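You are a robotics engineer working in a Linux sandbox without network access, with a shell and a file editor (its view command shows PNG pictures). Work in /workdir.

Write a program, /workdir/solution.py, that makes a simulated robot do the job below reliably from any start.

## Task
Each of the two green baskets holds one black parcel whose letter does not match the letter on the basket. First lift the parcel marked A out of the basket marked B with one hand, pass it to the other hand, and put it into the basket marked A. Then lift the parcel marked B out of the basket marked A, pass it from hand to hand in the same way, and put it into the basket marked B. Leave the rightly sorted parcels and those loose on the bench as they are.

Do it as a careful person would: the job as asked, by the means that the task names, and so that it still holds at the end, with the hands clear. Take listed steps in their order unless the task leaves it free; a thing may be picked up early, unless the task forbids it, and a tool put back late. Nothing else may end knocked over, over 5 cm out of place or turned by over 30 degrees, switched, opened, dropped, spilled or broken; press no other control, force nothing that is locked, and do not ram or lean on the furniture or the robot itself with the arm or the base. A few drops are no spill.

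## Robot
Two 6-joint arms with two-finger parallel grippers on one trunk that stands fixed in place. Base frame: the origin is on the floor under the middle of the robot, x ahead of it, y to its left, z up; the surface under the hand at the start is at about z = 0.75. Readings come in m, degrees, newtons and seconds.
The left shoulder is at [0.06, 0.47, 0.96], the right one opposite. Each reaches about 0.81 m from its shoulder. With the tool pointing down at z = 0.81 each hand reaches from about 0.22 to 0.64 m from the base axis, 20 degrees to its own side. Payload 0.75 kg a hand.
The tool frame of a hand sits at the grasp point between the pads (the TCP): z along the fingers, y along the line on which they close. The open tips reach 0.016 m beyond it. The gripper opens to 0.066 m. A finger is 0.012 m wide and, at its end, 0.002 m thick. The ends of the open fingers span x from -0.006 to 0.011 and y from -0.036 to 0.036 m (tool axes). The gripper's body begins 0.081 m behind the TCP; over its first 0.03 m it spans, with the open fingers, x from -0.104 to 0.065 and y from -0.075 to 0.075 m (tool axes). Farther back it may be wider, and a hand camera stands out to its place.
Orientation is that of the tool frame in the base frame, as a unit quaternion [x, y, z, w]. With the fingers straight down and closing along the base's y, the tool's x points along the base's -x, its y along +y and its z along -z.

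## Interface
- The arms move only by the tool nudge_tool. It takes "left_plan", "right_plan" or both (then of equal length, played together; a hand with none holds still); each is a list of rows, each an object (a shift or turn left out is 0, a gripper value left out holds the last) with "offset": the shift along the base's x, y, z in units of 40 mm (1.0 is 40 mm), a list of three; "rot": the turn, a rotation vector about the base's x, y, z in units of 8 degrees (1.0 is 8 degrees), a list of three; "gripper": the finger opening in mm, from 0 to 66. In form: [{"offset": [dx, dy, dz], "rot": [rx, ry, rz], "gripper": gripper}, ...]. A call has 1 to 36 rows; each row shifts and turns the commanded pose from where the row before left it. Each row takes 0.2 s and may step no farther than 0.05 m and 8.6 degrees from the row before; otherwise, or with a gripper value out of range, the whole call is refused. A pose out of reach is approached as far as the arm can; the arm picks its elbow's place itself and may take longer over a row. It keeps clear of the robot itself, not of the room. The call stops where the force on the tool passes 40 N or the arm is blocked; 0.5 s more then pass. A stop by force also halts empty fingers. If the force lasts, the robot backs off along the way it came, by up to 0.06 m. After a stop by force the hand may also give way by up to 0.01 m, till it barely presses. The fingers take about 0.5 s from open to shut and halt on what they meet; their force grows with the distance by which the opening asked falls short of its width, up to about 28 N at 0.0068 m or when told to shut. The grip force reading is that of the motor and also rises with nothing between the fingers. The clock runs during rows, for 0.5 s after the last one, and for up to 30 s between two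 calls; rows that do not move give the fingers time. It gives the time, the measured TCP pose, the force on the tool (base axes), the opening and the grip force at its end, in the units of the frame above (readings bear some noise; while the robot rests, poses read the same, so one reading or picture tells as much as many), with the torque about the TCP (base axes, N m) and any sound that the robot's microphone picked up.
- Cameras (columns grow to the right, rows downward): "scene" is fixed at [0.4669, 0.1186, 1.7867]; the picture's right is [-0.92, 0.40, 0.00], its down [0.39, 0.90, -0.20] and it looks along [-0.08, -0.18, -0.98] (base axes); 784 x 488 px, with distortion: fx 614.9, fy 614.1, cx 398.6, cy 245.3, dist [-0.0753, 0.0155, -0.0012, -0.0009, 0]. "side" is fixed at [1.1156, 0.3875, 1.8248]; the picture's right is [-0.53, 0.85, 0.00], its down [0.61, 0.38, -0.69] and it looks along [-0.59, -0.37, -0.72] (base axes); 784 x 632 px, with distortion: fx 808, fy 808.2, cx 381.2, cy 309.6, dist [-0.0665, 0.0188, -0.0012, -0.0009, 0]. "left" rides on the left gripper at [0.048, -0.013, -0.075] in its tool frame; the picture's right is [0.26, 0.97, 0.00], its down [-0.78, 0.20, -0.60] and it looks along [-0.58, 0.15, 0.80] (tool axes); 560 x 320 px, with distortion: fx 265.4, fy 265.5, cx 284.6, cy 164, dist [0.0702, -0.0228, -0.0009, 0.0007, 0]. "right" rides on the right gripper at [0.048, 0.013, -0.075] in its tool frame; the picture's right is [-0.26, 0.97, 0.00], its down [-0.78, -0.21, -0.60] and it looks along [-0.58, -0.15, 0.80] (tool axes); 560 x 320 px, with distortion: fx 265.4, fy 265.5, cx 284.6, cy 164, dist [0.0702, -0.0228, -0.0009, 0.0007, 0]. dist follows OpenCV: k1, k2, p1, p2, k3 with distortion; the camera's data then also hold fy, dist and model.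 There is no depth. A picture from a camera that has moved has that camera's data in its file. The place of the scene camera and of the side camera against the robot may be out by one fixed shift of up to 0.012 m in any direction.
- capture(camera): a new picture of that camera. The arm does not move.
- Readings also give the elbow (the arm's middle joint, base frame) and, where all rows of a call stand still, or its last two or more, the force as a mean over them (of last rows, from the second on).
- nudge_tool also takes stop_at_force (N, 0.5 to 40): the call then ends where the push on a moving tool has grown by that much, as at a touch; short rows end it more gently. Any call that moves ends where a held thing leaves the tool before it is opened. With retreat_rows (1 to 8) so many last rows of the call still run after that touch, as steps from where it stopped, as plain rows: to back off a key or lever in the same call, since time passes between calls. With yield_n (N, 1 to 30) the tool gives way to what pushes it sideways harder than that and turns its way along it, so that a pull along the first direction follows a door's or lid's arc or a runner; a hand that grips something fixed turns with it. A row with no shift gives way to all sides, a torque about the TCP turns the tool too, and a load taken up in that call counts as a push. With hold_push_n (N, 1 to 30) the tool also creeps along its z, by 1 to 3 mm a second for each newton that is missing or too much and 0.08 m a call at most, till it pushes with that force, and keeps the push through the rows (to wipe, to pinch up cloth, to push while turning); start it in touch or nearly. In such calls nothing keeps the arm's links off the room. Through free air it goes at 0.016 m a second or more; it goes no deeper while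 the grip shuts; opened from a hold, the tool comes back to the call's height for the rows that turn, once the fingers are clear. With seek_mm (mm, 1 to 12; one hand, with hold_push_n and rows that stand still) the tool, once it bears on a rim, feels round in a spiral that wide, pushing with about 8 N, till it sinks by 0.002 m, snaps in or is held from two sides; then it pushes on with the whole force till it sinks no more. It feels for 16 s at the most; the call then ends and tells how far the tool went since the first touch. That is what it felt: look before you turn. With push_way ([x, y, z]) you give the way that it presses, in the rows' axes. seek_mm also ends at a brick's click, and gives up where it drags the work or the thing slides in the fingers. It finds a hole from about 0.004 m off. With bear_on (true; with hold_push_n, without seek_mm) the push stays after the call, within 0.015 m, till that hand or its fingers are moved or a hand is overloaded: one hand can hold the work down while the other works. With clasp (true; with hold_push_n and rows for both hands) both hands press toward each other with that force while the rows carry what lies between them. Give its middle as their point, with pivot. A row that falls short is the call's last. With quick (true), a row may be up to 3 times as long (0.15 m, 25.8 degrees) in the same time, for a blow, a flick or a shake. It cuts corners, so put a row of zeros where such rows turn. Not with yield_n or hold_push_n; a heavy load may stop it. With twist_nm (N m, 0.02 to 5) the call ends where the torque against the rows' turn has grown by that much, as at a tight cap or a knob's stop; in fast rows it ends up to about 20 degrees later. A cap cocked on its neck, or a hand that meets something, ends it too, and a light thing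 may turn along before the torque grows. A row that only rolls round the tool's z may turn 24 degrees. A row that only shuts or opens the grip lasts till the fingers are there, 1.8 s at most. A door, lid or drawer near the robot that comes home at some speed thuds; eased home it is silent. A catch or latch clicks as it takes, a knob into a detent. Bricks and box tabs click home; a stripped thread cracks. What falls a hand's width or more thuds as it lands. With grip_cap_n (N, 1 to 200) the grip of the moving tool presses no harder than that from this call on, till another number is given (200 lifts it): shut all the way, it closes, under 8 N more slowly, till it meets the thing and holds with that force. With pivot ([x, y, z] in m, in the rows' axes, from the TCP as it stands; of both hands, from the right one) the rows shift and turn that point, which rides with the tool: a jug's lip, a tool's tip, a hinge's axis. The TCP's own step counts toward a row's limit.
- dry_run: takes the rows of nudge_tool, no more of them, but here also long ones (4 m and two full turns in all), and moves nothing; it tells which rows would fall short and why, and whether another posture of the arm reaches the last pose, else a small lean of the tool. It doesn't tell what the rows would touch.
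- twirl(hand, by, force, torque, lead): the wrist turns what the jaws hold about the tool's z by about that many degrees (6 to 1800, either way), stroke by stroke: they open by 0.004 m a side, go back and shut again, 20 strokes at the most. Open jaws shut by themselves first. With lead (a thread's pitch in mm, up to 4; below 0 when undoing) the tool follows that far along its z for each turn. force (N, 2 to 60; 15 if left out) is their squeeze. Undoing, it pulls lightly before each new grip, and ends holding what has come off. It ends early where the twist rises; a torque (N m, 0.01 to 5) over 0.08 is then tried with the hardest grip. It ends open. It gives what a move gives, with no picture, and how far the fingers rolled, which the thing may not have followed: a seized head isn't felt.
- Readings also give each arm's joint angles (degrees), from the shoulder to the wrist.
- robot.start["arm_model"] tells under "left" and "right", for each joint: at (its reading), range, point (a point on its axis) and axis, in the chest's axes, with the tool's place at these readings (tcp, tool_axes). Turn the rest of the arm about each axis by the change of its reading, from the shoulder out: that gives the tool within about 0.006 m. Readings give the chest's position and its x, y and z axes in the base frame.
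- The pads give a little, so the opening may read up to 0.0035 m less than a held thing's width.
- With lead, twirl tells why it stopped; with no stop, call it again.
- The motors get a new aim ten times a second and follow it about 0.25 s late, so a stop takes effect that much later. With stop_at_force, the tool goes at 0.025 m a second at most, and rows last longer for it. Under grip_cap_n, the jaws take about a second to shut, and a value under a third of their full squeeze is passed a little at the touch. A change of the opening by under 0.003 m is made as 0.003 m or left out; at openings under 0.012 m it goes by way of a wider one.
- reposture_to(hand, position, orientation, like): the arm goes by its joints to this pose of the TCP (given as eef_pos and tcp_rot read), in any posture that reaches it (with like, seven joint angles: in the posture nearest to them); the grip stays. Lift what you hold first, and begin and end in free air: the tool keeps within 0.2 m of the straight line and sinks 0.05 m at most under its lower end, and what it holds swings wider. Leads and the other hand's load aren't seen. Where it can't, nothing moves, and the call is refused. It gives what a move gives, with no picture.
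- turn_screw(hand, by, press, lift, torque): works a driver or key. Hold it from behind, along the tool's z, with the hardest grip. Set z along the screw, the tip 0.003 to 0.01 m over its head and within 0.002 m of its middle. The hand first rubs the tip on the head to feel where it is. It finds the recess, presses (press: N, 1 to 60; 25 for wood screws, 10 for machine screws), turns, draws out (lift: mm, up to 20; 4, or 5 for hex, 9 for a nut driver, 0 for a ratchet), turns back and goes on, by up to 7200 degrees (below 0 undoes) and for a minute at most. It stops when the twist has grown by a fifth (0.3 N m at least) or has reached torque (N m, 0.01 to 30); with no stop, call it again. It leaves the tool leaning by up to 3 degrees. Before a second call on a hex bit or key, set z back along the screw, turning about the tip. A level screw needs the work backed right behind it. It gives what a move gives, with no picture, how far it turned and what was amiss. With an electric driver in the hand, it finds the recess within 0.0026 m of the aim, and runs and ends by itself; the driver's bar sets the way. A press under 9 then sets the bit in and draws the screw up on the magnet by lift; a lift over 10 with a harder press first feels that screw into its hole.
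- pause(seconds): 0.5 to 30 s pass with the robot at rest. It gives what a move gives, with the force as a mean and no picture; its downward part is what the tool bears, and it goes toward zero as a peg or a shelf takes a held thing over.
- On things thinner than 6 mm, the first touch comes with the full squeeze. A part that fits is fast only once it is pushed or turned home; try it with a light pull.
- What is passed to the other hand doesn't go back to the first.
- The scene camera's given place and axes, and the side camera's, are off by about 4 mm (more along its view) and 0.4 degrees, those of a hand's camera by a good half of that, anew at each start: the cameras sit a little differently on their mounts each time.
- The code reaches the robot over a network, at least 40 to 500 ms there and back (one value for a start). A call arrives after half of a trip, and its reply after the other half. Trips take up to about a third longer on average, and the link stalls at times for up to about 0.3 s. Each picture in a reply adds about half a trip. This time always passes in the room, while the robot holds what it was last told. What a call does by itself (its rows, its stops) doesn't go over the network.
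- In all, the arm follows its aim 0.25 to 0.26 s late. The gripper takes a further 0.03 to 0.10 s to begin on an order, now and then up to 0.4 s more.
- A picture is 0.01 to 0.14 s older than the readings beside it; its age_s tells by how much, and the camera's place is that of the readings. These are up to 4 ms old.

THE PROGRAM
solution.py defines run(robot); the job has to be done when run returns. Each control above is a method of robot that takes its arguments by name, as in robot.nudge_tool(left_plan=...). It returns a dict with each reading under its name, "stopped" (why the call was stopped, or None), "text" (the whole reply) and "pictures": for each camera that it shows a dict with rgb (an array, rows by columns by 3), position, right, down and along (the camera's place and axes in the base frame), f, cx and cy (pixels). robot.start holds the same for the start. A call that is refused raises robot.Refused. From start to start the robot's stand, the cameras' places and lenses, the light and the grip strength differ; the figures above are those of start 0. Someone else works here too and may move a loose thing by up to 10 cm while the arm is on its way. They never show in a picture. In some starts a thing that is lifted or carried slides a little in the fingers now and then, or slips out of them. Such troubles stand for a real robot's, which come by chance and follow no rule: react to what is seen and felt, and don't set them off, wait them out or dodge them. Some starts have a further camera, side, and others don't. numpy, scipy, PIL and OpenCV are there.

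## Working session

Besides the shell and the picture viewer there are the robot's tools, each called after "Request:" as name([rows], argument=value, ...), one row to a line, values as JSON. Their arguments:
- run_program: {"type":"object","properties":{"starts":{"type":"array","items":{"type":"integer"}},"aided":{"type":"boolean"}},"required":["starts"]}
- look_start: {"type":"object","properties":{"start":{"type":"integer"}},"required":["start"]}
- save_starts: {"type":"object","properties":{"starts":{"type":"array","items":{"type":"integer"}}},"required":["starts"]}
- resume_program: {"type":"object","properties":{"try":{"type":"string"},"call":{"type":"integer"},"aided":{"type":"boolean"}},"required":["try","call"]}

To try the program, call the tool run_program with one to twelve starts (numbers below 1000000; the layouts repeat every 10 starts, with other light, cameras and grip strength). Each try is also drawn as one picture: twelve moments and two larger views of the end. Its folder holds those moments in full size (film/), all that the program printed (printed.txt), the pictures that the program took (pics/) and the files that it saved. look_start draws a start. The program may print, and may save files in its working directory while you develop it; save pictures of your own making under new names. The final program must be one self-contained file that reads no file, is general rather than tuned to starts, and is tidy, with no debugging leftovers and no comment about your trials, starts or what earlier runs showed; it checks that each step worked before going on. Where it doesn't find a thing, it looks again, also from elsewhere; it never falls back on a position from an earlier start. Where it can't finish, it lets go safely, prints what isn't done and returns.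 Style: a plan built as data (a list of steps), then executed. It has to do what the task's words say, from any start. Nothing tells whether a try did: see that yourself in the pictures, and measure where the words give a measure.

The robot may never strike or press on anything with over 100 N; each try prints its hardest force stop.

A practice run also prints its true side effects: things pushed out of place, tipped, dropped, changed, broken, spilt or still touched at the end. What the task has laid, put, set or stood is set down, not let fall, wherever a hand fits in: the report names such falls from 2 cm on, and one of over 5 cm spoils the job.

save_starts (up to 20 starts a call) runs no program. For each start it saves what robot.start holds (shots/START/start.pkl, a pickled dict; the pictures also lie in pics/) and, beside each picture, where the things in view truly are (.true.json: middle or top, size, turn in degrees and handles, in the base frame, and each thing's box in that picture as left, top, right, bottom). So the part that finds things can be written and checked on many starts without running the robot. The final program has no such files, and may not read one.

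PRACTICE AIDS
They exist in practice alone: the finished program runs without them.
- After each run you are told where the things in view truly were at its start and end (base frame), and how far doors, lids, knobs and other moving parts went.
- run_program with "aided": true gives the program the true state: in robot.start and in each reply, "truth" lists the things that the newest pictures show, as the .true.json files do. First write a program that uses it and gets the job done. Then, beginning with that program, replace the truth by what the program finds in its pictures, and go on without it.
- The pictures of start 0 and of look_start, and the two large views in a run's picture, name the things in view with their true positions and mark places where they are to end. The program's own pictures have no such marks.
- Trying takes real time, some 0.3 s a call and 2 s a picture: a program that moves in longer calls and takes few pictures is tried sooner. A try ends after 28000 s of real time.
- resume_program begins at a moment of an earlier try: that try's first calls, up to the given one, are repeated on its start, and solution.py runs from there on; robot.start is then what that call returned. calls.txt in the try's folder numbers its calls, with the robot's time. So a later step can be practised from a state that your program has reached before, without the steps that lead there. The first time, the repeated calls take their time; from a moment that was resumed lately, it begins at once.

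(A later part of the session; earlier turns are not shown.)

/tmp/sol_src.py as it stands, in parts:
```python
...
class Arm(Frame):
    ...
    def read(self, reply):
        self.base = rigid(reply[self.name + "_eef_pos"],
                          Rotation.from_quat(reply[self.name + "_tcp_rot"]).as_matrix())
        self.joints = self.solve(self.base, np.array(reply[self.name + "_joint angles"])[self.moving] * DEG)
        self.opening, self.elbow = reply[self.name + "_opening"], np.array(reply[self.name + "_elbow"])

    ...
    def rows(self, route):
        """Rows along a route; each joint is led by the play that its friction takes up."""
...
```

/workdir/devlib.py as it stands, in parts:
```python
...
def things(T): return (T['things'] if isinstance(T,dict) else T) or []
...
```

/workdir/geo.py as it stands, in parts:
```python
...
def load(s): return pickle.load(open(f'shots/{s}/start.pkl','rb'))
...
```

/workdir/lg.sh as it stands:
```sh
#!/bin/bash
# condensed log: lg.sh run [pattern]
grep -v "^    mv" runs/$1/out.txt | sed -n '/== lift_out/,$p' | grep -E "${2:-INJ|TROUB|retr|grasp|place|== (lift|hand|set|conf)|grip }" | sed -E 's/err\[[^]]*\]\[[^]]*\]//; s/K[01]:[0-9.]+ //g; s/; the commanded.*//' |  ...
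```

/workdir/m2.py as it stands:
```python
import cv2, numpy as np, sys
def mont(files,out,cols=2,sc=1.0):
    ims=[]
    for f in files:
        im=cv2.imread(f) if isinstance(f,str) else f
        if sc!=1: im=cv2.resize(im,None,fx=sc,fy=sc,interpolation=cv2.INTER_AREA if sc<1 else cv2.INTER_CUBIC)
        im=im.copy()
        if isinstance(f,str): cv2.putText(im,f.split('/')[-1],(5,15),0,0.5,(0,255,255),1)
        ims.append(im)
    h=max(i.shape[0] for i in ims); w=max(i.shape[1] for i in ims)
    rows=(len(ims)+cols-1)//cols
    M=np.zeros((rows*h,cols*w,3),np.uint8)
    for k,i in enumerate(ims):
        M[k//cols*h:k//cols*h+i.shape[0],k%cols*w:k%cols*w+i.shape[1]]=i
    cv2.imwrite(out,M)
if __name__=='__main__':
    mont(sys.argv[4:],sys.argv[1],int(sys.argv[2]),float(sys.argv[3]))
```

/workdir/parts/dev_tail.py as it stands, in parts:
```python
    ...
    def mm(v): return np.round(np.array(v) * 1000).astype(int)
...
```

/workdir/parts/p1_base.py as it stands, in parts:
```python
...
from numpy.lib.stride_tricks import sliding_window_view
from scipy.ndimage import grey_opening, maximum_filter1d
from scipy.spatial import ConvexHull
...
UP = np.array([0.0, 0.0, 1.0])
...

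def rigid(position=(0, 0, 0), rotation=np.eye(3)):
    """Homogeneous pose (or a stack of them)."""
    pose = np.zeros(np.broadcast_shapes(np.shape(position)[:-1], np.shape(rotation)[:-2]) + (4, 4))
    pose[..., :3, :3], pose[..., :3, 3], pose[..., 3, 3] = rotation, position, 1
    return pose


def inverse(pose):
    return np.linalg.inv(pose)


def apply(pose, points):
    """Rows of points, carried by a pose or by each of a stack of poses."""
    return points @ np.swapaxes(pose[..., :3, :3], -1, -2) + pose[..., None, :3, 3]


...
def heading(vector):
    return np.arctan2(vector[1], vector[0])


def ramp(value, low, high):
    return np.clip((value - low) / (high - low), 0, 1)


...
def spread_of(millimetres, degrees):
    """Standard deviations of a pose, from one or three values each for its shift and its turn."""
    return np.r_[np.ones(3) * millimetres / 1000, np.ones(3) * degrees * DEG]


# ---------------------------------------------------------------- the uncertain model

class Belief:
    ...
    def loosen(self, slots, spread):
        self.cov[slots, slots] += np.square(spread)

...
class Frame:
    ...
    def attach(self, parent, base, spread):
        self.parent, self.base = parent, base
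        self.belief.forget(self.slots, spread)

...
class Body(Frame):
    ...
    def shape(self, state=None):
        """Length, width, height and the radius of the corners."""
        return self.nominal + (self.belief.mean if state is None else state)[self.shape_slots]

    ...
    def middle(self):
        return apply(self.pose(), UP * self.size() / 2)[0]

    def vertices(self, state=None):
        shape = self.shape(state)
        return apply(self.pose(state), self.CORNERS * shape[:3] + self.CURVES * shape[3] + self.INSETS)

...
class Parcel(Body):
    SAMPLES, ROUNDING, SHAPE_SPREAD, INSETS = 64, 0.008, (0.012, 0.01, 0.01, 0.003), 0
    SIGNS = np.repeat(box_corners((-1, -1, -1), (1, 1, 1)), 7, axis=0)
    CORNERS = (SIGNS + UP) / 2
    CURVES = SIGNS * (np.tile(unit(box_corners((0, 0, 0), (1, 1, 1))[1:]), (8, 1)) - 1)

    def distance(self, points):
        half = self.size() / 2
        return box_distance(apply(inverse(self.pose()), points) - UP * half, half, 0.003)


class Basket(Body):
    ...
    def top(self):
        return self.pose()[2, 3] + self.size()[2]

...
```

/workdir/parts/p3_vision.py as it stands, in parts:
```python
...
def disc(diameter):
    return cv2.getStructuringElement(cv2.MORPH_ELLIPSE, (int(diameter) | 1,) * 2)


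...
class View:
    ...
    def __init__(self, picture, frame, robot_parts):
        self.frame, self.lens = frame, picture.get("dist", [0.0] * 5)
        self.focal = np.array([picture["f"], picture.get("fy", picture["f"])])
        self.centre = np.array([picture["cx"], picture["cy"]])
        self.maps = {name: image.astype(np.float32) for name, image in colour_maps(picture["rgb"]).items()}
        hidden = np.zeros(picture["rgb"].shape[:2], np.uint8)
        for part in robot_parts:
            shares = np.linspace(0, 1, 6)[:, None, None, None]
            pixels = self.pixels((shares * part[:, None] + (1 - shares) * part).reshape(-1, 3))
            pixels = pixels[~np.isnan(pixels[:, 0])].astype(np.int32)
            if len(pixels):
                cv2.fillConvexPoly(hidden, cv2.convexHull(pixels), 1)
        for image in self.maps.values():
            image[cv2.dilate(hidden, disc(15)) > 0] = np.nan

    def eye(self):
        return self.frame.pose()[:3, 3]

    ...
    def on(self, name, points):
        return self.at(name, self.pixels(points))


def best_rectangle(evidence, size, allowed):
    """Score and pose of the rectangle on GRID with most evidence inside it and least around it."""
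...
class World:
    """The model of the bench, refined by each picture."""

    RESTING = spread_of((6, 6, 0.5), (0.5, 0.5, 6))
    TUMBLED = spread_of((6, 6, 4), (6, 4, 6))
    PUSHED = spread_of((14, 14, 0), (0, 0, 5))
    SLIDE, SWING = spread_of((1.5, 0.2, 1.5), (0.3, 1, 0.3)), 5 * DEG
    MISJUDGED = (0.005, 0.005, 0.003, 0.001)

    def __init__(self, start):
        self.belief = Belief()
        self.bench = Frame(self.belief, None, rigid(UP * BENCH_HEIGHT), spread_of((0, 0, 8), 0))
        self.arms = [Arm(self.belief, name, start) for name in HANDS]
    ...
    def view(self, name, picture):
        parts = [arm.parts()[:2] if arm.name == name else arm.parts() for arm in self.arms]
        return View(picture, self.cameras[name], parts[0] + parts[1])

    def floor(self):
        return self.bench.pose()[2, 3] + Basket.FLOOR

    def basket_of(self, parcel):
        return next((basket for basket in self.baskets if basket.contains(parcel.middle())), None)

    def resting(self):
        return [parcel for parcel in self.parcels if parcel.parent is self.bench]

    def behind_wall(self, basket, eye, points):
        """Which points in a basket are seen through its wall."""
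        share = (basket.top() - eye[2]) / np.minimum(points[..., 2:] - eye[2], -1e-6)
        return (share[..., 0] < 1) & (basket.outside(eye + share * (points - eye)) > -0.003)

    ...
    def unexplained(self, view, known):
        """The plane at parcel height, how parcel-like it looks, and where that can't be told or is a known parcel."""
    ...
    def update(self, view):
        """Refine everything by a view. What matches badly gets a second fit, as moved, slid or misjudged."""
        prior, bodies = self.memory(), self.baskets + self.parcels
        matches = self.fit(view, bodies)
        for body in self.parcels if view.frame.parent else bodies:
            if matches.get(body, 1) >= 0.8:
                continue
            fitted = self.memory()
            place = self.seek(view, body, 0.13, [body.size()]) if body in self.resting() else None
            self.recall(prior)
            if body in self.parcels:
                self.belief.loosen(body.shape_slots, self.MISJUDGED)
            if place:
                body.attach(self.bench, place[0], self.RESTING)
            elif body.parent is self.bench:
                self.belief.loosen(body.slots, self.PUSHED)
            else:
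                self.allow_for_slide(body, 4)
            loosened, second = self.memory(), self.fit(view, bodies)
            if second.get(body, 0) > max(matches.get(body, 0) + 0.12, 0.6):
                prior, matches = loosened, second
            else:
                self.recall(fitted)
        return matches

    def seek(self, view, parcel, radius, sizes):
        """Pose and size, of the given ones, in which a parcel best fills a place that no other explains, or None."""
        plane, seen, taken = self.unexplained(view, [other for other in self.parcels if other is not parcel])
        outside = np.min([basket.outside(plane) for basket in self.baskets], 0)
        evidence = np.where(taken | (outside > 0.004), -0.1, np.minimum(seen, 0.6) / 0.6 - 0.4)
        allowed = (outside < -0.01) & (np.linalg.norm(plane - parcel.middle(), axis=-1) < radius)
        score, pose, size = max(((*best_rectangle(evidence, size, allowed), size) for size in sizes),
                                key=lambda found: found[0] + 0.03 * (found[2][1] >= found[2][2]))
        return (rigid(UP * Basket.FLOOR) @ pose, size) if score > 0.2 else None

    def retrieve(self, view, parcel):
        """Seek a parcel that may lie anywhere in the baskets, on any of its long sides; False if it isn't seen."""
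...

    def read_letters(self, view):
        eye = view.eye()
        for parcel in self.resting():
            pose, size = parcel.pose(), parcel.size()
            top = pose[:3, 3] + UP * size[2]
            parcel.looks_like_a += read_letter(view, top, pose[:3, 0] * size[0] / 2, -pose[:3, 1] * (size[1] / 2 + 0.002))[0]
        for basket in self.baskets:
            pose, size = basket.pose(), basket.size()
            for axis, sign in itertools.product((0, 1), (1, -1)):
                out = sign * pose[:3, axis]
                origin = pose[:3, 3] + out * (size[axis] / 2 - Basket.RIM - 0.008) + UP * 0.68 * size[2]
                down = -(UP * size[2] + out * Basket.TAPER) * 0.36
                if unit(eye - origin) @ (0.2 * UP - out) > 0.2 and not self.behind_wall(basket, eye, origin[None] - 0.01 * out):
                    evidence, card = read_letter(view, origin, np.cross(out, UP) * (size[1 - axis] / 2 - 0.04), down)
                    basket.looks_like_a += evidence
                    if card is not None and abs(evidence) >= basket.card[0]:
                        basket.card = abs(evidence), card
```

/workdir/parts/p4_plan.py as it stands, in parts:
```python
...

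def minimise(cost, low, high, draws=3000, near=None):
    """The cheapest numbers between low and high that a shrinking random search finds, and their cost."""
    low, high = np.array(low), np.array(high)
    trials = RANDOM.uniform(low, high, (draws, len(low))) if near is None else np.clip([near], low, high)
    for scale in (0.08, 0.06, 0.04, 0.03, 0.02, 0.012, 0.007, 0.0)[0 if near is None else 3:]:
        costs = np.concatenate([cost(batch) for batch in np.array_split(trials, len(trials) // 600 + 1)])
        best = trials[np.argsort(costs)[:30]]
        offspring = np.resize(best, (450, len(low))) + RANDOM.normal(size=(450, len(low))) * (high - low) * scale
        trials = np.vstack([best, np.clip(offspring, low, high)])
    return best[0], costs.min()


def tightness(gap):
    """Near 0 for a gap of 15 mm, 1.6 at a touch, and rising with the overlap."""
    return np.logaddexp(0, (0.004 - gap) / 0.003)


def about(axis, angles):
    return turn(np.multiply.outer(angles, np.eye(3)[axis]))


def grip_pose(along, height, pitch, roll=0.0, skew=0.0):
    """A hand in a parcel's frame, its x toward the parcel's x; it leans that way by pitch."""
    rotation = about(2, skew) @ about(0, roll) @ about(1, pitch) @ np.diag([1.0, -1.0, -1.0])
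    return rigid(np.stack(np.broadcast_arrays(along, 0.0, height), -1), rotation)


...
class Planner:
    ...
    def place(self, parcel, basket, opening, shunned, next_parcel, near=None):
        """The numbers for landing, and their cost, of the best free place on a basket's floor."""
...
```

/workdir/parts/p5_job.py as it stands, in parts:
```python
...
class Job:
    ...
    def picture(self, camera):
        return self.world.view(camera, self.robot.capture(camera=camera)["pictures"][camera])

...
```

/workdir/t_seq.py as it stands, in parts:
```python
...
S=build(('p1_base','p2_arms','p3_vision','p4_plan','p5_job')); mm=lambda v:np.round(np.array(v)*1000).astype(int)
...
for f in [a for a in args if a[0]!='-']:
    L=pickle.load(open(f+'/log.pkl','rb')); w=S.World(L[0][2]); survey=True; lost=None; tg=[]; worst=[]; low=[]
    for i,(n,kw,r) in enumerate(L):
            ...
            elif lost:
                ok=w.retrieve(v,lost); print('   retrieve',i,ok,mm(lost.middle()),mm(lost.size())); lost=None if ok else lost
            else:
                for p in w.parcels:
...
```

View /workdir/runs/014_start105/film.png

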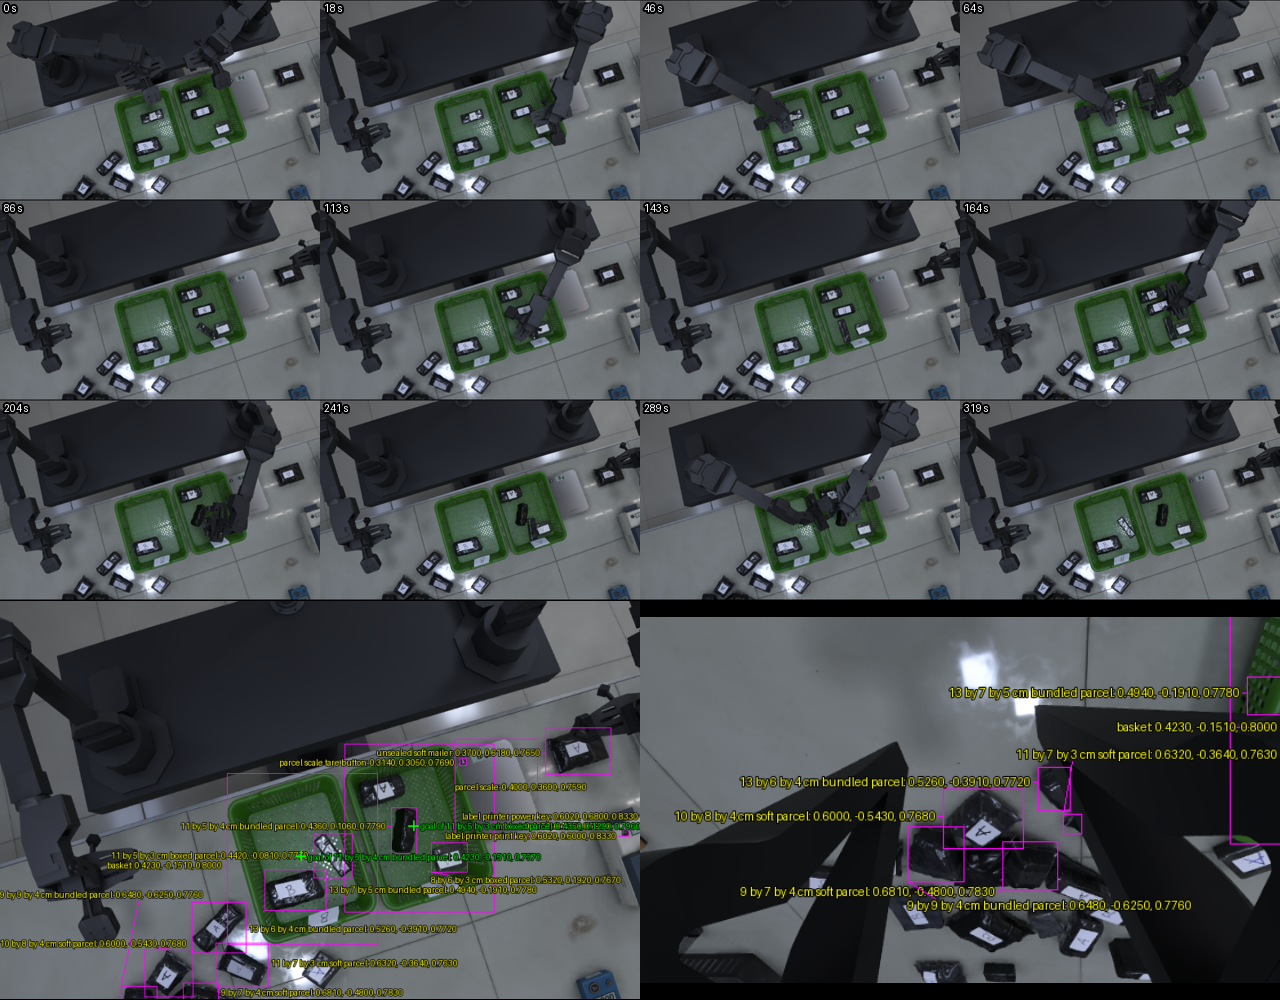

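```bash
cd /workdir && echo 107; ./lg.sh 014_start107 | sed -n '7,14p'; echo 108; ./lg.sh 014_start108 | sed -n '7,36p'; echo 110;  ./lg.sh 014_start110 | sed -n '7,22p'; ls runs/014_start107/o0[56]*; python - <<'E'
import pickle,cv2,numpy as np,sys
sys.path.insert(0,'/workdir')
from m2 import mont
ims=[]
for f in ('014_start107','014_start108'):
    L=pickle.load(open(f'/workdir/runs/{f}/log.pkl','rb'))
    k=[i for i,(n,kw,r) in enumerate(L) if n=='nudge_tool' and any('gripper' in x and j>0 and 'gripper' not in rows[0] for rows in kw.values() for j,x in enumerate(rows))][-1]
    caps=[i for i in range(k,len(L)) if L[i][0]=='capture'][:4]; print(f,k,caps)
    import glob
    for i in caps: ims.append(cv2.imread(glob.glob(f'/workdir/runs/{f}/o{i:03d}_*')[0]))
mont(ims,'/workdir/view/a.png',3)
E
```

```text
107
  place cost 1.75 at [ 84 -31] ang [179.2  -1.1  10.3] grip [34 24] 36.1
  INJECT drop at [0.502 0.002 0.916] [('11 by 5 by 3', [0.504, -0.049, 0.857], 140.0, 0), ('11 by 5 by 4', [0.47, 0.06, 0.775], -90.0, 0)]
  TROUBLE set_down injected: the held thing left the tool
== lift_out call 53 t=93
  retrieve p112 -> False at [531 -12 774] size [109  46  35]
  retrieve p112 -> True at [526  36 776] size [109  35  44]
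  grasp left cost 4.15 tcp [536  26 789] rel [14  0 35] z [ 0.32 -0.19 -0.93] open 63
  TROUBLE lift_out the parcel is not where it was
108
  place cost 1.32 at [ 76 -44] ang [ 83.4 -10.7   9.5] grip [33 26] 34.6
  INJECT drop at [0.436 0.042 0.927] [('11 by 5 by 3', [0.35, -0.165, 0.77], -116.0, 180), ('11 by 5 by 4', [0.42, 0.11, 0.775], -90.0, 0)]
  TROUBLE set_down injected: the held thing left the tool
== lift_out call 55 t=100
  retrieve p108 -> True at [ 349 -164  777] size [106  45  37]
  grasp right cost 0.25 tcp [ 364 -134  784] rel [33  0 26] z [-0.1 -0.  -1. ] open 66
  grip right 0 -> 45.8
  TROUBLE lift_out stopped in row 8 (right hand): the held thing left the tool
== lift_out call 74 t=135
  retrieve p108 -> True at [ 353 -118  777] size [105  45  36]
  grasp right cost 0.55 tcp [370 -97 784] rel [27  0 26] z [ 0.03  0.02 -1.  ] open 66
  grip right 0 -> 45.8
== hand_over call 90 t=165
  grip left 0 -> 45.8
== set_down call 106 t=190
  place cost 1.83 at [ 75 -42] ang [ 82.3 -12.2  19.6] grip [33 24] 45.3
== confirm call 118 t=214
== lift_out call 120 t=219
  grasp left cost 0.41 tcp [419 141 785] rel [32  0 26] z [-0.11  0.   -0.99] open 66
  grip left 0 -> 49.3
  TROUBLE lift_out stopped in row 5 (left hand): the held thing left the tool
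== lift_out call 135 t=246
  retrieve p108 -> True at [421 110 777] size [107  49  37]
  grasp left cost 0.44 tcp [421 144 784] rel [-33   0  26] z [ 0.11  0.   -0.99] open 66
  grip left 0 -> 50.0
== hand_over call 151 t=275
  grip right 0 -> 49.3
== set_down call 167 t=295
  place cost 0.09 at [-57  13] ang [-2.3 -0.  10.6] grip [33 27] 35.2
  INJECT drop at [ 0.398 -0.054  0.918] [('11 by 5 by 3', [0.499, 0.084, 0.77], 85.0, 180), ('11 by 5 by 4', [0.392, 0.0, 0.861], -63.0, 0)]
110
  place cost 1.51 at [ 84 -31] ang [180.6   2.4   9.9] grip [32 23] 36.8
  INJECT drop at [0.471 0.023 0.914] [('11 by 5 by 3', [0.415, -0.107, 0.77], -5.0, 0), ('11 by 5 by 4', [0.47, 0.11, 0.775], -90.0, 0)]
  TROUBLE set_down injected: the held thing left the tool
== lift_out call 52 t=81
  retrieve p112 -> True at [ 412 -107  775] size [109  45  33]
  grasp right cost 0.31 tcp [ 380 -105  787] rel [-33   0  26] z [ 0.07  0.03 -1.  ] open 66
  grip right 0 -> 46.1
  TROUBLE lift_out stopped in row 9 (right hand): the held thing left the tool
== lift_out call 72 t=115
  retrieve p112 -> True at [400 -82 773] size [108  45  33]
  grasp right cost 0.95 tcp [436 -87 784] rel [35  0 27] z [-0.27  0.13 -0.95] open 65
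  grip right 0 -> 47.2
== hand_over call 88 t=143
  grip left 0 -> 46.8
== set_down call 104 t=162
  place cost 1.13 at [ 84 -39] ang [180.7   4.7   8.8] grip [33 24] 26.8
runs/014_start107/o054_scene.jpg
runs/014_start107/o055_side.jpg
runs/014_start107/o057_left.jpg
runs/014_start107/o059_left.jpg
runs/014_start107/o067_left.jpg
014_start107 49 [54, 55, 57, 59]
014_start108 168 [173, 174, 176, 178]
```

View /workdir/view/a.png

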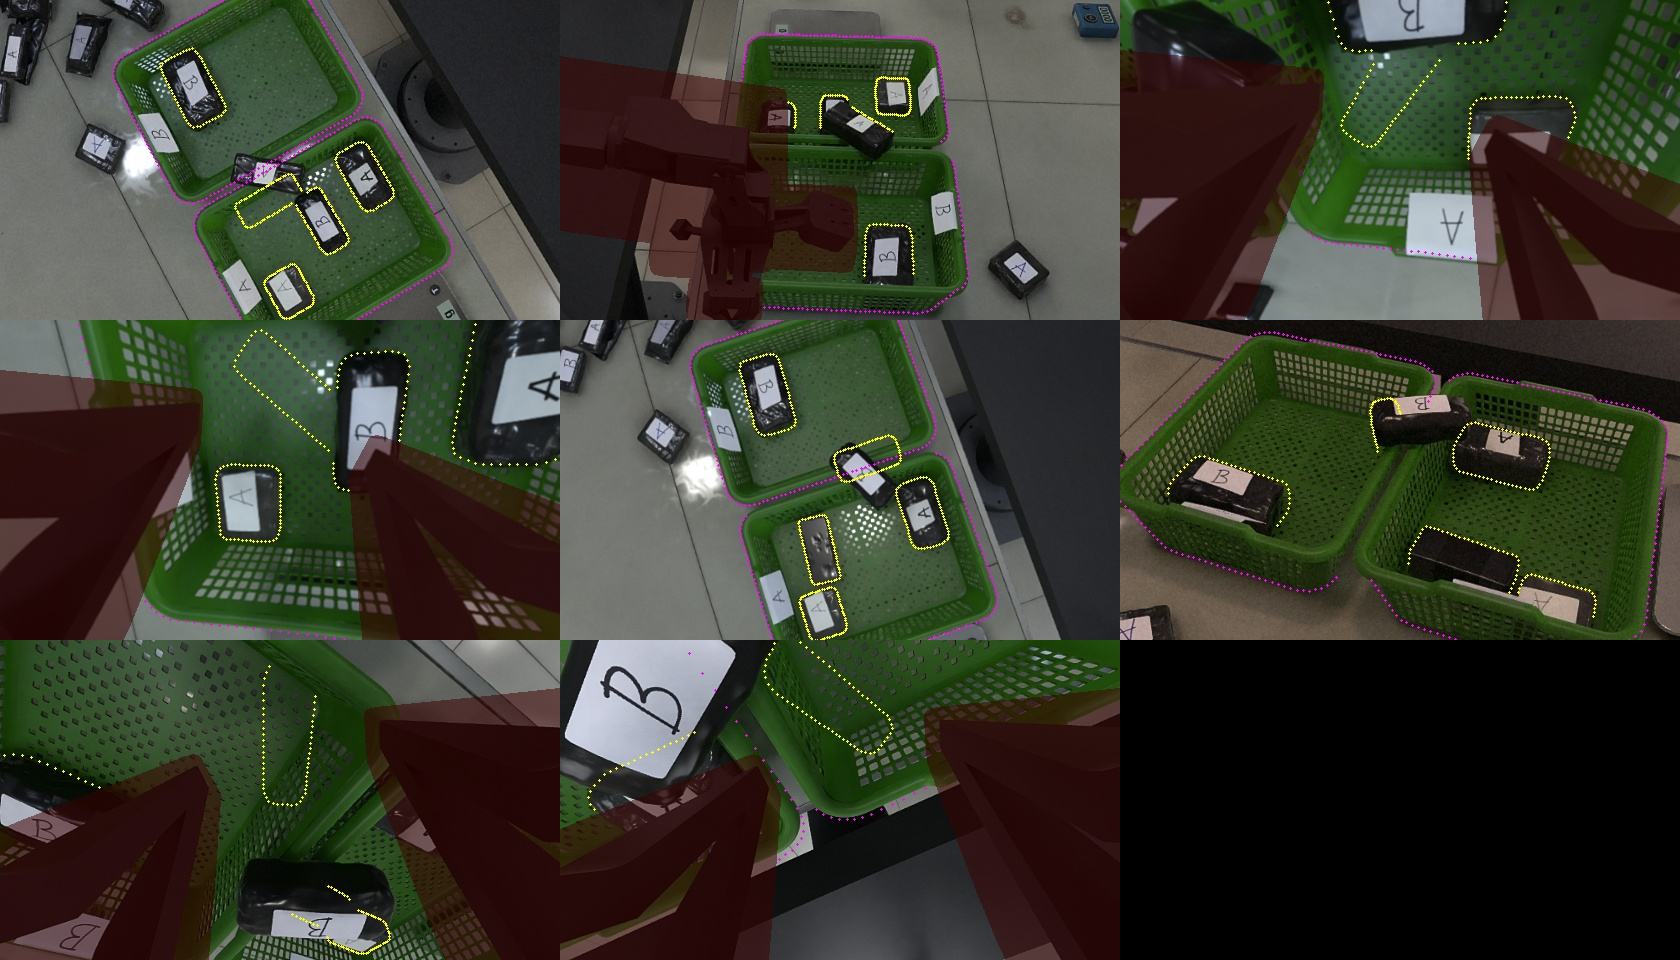

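```bash
cd /workdir && cp -r parts parts_v1 && python - <<'E'
def edit(p, pairs):
    s=open(p).read()
    for a,b in pairs:
        if isinstance(a,tuple): i=s.index(a[0]); j=s.index(a[1],i) if a[1] else len(s); s=s[:i]+b+s[j:]
        else: assert s.count(a)==1,(p,a,s.count(a)); s=s.replace(a,b)
    open(p,'w').write(s)
s=open('parts/p4_plan.py').read()
mini=s[s.index('def minimise'):s.index('def tightness')]; about=s[s.index('def about'):s.index('def grip_pose')]
edit('parts/p4_plan.py',[(mini,''),(about,'')])
edit('parts/p1_base.py',[('def rigid(',about+'def rigid('),
 ('# ---------------------------------------------------------------- the uncertain model',mini+'# ---------------------------------------------------------------- the uncertain model'),
 ('from scipy.ndimage import grey_opening, maximum_filter1d','from scipy.ndimage import grey_opening, map_coordinates, maximum_filter1d, uniform_filter'),
 ('''    def distance(self, points):
        half = self.size() / 2''','''    BULK = np.array(list(itertools.product(*(np.linspace(-0.44, 0.44, count) for count in (9, 4, 4))))) + UP / 2

    def distance(self, points):
        half = self.size() / 2''')])
s=open('parts/p1_base.py').read().replace("(8, 1)) - 1)\n\n    BULK","(8, 1)) - 1)\n    BULK"); open('parts/p1_base.py','w').write(s)
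edit('parts/p3_vision.py',[
 (('        hidden = np.zeros(picture["rgb"]','    def eye(self)'),'''        hidden = self.cover(robot_parts, 15)
        for image in self.maps.values():
            image[hidden] = np.nan

    def cover(self, parts, brush=1):
        """The pixels that convex parts cover."""
        mask, shares = np.zeros(self.maps["green"].shape, np.uint8), np.linspace(0, 1, 6)[:, None, None, None]
        for part in parts:
            pixels = self.pixels((shares * part[:, None] + (1 - shares) * part).reshape(-1, 3))
            pixels = np.rint(pixels[~np.isnan(pixels[:, 0])]).astype(np.int32)
            if len(pixels):
                cv2.fillConvexPoly(mask, cv2.convexHull(pixels), 1)
        return cv2.dilate(mask, disc(brush)) > 0

'''),
 ('''    TUMBLED = spread_of((6, 6, 4), (6, 4, 6))''','''    TUMBLED = spread_of(5, (8, 6, 6))'''),
 ('''            place = self.seek(view, body, 0.13, [body.size()]) if body in self.resting() else None
''','''            place = self.seek(view, body) if body in self.resting() and self.filled(view, body) < 0.7 else None
'''),
 ('''            if place:
                body.attach(self.bench, place[0], self.RESTING)''','''            if place is not None:
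                body.attach(self.bench, place, self.RESTING)'''),
 (('    def seek(self, view','    def read_letters'),'''    def filled(self, view, parcel):
        """The share of a resting parcel's place that isn't bare basket in the view (1 if the view can't tell)."""
        points, basket = apply(parcel.pose(), Parcel.BULK * parcel.size()), self.basket_of(parcel)
        green = view.on("green", points[None])[0]
        green = green[~np.isnan(green) & ~(self.behind_wall(basket, view.eye(), points) if basket else np.False_)]
        return 1 - green.mean() if len(green) > 10 else 1.0

    def seek(self, view, parcel):
        """The pose on a floor nearby in which a parcel best fills a place that no other explains, or None."""
        plane, seen, taken = self.unexplained(view, [other for other in self.parcels if other is not parcel])
        outside = np.min([basket.outside(plane) for basket in self.baskets], 0)
        evidence = np.where(taken | (outside > 0.004), -0.1, np.minimum(seen, 0.6) / 0.6 - 0.4)
        allowed = (outside < -0.01) & (np.linalg.norm(plane - parcel.middle(), axis=-1) < 0.13)
        score, pose = best_rectangle(evidence, parcel.size(), allowed)
        return rigid(UP * Basket.FLOOR) @ pose if score > 0.2 else None

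'''),
])
open('parts/p3_vision.py','a').write('''

class Search:
    """Gathers from several views where in or on the baskets a lost parcel is, however it lies."""

    STEP = 0.005

    def __init__(self, world, parcel):
        self.world, self.parcel, self.views = world, parcel, 0
        corners = np.vstack([basket.vertices() for basket in world.baskets])
        self.low = corners.min(0)
        ticks = (np.arange(low, high, self.STEP) for low, high in zip(self.low, corners.max(0) + 0.06 * UP))
        self.cells = np.stack(np.meshgrid(*ticks, indexing="ij"), -1)
        self.votes = np.zeros(self.cells.shape[:3])

    def add(self, view):
        """Vote for the cells that show something unexplained, and against those that show bare basket."""
        world, parcel = self.world, self.parcel
        world.parcels.remove(parcel)
        world.update(view)
        telling = (view.cover([basket.vertices() for basket in world.baskets])
                   & ~view.cover([other.vertices() for other in world.parcels], 5))
        world.parcels.append(parcel)
        green = view.maps["green"]
        view.maps["vote"] = (1 - green) * telling - 2 * green
        votes = np.nan_to_num(view.on("vote", self.cells.reshape(len(self.cells), -1, 3))).reshape(self.votes.shape)
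        for basket in world.baskets:
            votes[(basket.outside(self.cells) < 0.01) & world.behind_wall(basket, view.eye(), self.cells)] = 0
        self.votes, self.views = self.votes + votes, self.views + 1

    def evidence(self):
        """The mean vote of each cell, and -2 within walls and other parcels."""
        world, heights = self.world, self.cells[..., 2]
        solid = np.min([basket.outside(self.cells) for basket in world.baskets], 0) > 0.003
        solid &= heights < world.baskets[0].top() - 0.012
        for other in world.resting():
            if other is not self.parcel:
                solid |= other.distance(self.cells) < -0.005
        return np.where(solid, -2, self.votes / self.views)

    def likeliest(self):
        """The likeliest place; in doubt a low one near where the parcel last was."""
        way = np.linalg.norm(self.cells - self.parcel.middle(), axis=-1)
        score = uniform_filter(self.evidence(), (7, 7, 5), mode="constant", cval=-2) - 0.5 * way
        return self.cells[np.unravel_index(np.argmax(score), score.shape)]

    def settle(self):
        """Lay the parcel into the pose that fits the votes best; False if none fits well."""
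        parcel, evidence, near, found = self.parcel, self.evidence(), self.likeliest(), []
        for size in (parcel.size(), parcel.size()[[0, 2, 1]]):
            def poses(trials):
                rotation = about(2, trials[:, 3]) @ about(1, trials[:, 4] ** 3) @ about(0, trials[:, 5] ** 3)
                return rigid(trials[:, :3], rotation) @ rigid(-UP * size / 2)

            def cost(trials):
                points = apply(poses(trials), Parcel.BULK * size)
                votes = map_coordinates(evidence, np.moveaxis(points - self.low, -1, 0) / self.STEP, order=1, cval=-2)
                raised = ramp(points[..., 2].min(1) - self.world.floor(), 0.003, 0.015)
                return np.abs(trials[:, 4:] ** 3) @ (0.1, 0.1) + 0.04 * raised - votes.mean(1)

            reach = np.array([0.04, 0.04, 0.03, 2, 1.16, 0.93])
            best, price = minimise(cost, np.r_[near, 0, 0, 0] - reach, np.r_[near, 0, 0, 0] + reach, 12000)
            found.append((price, poses(best[None])[0], size))
        price, pose, size = min(found, key=lambda one: one[0])
        if price < -0.12:
            parcel.attach(self.world.bench, inverse(self.world.bench.pose()) @ pose, World.TUMBLED)
            parcel.nominal = parcel.nominal + np.r_[size - parcel.size(), 0]
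            self.world.belief.loosen(parcel.shape_slots, (0, 0.002, 0.002, 0))
        self.score = -price
        return price < -0.12
''')
s=open('t_seq.py').read()
s=s.replace("""                ok=w.retrieve(v,lost); print('   retrieve',i,ok,mm(lost.middle()),mm(lost.size())); lost=None if ok else lost
""","""                se=se or S.Search(w,lost); t0=time.process_time(); se.add(v); lk=se.likeliest()
                for t in things(r.get('truth') or []):
                    if t['name'].startswith('11 by 5'): TT[t['name']]=t
                if not (i+2<len(L) and (L[i+1][0]=='capture' or L[i+2][0]=='capture' or (i+3<len(L) and L[i+3][0]=='capture'))):
                    t1=time.process_time(); ok=se.settle(); t=min(TT.values(),key=lambda t:np.linalg.norm(lost.middle()-t['centre'])); P=lost.pose()
                    print('   retrieve',f[-3:],i,se.views,ok,round(se.score,2),t['name'][8:12],'z',t['centre'][2],'d',mm(lost.middle()-t['centre']),'yaw',round((np.degrees(S.heading(P[:3,0]))-t['yaw']+90)%180-90),'pitch,roll',np.round(np.degrees(np.arcsin(P[2,:2]))),'tilt',t['tilt'],mm(lost.size()),'cpu',round(t1-t0,1),round(time.process_time()-t1,1)); lost=se=None
                    if '-s' in args and t['centre'][2]>0.85: break
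""").replace("lost=None; tg","lost=se=None; TT={}; tg")
open('t_seq.py','w').write(s)
E
python t_seq.py -s runs/014_start{105,106,107} runs/013_start{100,101} | grep retrieve > /tmp/a.txt & sleep 1; cd /workdir; python t_seq.py -s runs/014_start{108,109,110} runs/013_start{102,104} | grep retrieve > /tmp/b.txt; wait; cat /tmp/a.txt /tmp/b.txt
```

```text
   retrieve 105 57 2 True 0.64 by 3 z 0.777 d [16  6 20] yaw -5 pitch,roll [27.  7.] tilt 90 [108  35  46] cpu 0.6 0.5
   retrieve 105 124 3 True 0.7 by 4 z 0.779 d [ 6  4 -6] yaw -1 pitch,roll [0. 0.] tilt 116 [107  39  48] cpu 2.5 0.5
   retrieve 105 145 3 True 0.54 by 4 z 0.779 d [ 1 -1 -5] yaw 1 pitch,roll [0. 0.] tilt 116 [107  39  48] cpu 1.3 0.5
   retrieve 106 54 2 True 0.98 by 3 z 0.77 d [ 3 -4  7] yaw 0 pitch,roll [-0.  1.] tilt 0 [107  34  44] cpu 1.3 0.5
   retrieve 106 122 3 True 0.73 by 4 z 0.779 d [ 6 -3 -2] yaw 1 pitch,roll [ 0. -0.] tilt 90 [105  40  48] cpu 0.8 0.5
   retrieve 107 59 4 False -0.11 by 3 z 0.857 d [ 26  36 -83] yaw 14 pitch,roll [0. 0.] tilt 0 [109  46  34] cpu 1.1 0.5
   retrieve 100 45 3 True 0.96 by 3 z 0.77 d [ 6 -6  3] yaw 1 pitch,roll [-0.  0.] tilt 0 [109  32  45] cpu 0.4 0.5
   retrieve 100 109 3 True 0.93 by 4 z 0.775 d [ 3 -4  0] yaw 2 pitch,roll [ 0. -0.] tilt 0 [107  38  48] cpu 0.8 0.5
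   retrieve 100 132 3 True 0.92 by 4 z 0.775 d [ 1 -2  0] yaw 0 pitch,roll [0. 0.] tilt 0 [105  43  49] cpu 2.9 0.5
   retrieve 101 44 3 True 0.95 by 3 z 0.77 d [ 0 -3  3] yaw -1 pitch,roll [-0. -1.] tilt 0 [109  36  45] cpu 1.8 0.5
   retrieve 101 106 2 True 0.86 by 4 z 0.775 d [-2 -4  1] yaw -1 pitch,roll [-0. -7.] tilt 0 [105  41  47] cpu 2.4 0.5
   retrieve 108 60 3 True 0.96 by 3 z 0.77 d [-2  0  5] yaw 1 pitch,roll [0. 1.] tilt 180 [108  37  45] cpu 0.5 0.5
   retrieve 108 79 3 True 0.95 by 3 z 0.77 d [0 1 6] yaw 2 pitch,roll [-0. -0.] tilt 180 [108  40  46] cpu 0.7 0.5
   retrieve 108 140 3 True 0.95 by 4 z 0.775 d [-1  3  2] yaw -1 pitch,roll [-0. -0.] tilt 0 [107  38  49] cpu 3.5 0.5
   retrieve 108 178 4 True 0.44 by 4 z 0.861 d [ 2  0 15] yaw -4 pitch,roll [-0.  0.] tilt 0 [107  45  48] cpu 0.9 0.5
   retrieve 109 58 3 True 0.99 by 3 z 0.77 d [ 2 -5  3] yaw -1 pitch,roll [0. 0.] tilt 180 [108  37  45] cpu 0.6 0.5
   retrieve 109 139 3 True 0.74 by 4 z 0.779 d [ 3 -4 -8] yaw 1 pitch,roll [-0. -1.] tilt 90 [106  40  49] cpu 0.6 0.5
   retrieve 110 57 3 True 0.93 by 3 z 0.77 d [-3  1  6] yaw 5 pitch,roll [ 0. -1.] tilt 0 [107  34  46] cpu 0.5 0.5
   retrieve 110 77 3 True 0.88 by 3 z 0.77 d [ 1 -3  3] yaw 0 pitch,roll [-0.  0.] tilt 180 [107  37  47] cpu 0.6 0.5
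   retrieve 110 156 3 True 0.92 by 4 z 0.774 d [2 0 0] yaw -3 pitch,roll [ 0. -0.] tilt 169 [107  36  49] cpu 0.4 0.5
   retrieve 102 43 3 True 0.95 by 3 z 0.77 d [0 0 2] yaw 0 pitch,roll [-0.  0.] tilt 0 [107  38  44] cpu 0.5 0.5
   retrieve 102 104 3 True 0.78 by 4 z 0.775 d [-2 -2 -1] yaw 1 pitch,roll [ 0. -0.] tilt 0 [105  41  48] cpu 1.1 0.5
   retrieve 102 127 3 True 0.72 by 4 z 0.775 d [-3 -5 -1] yaw 0 pitch,roll [-0.  2.] tilt 0 [105  45  48] cpu 2.9 0.5
   retrieve 104 45 3 True 0.95 by 3 z 0.77 d [1 1 1] yaw 1 pitch,roll [-1.  0.] tilt 0 [107  39  43] cpu 0.8 0.5
   retrieve 104 116 2 True 0.9 by 4 z 0.775 d [-1 -4 -3] yaw -1 pitch,roll [0. 0.] tilt 0 [105  39  48] cpu 0.8 0.6
```

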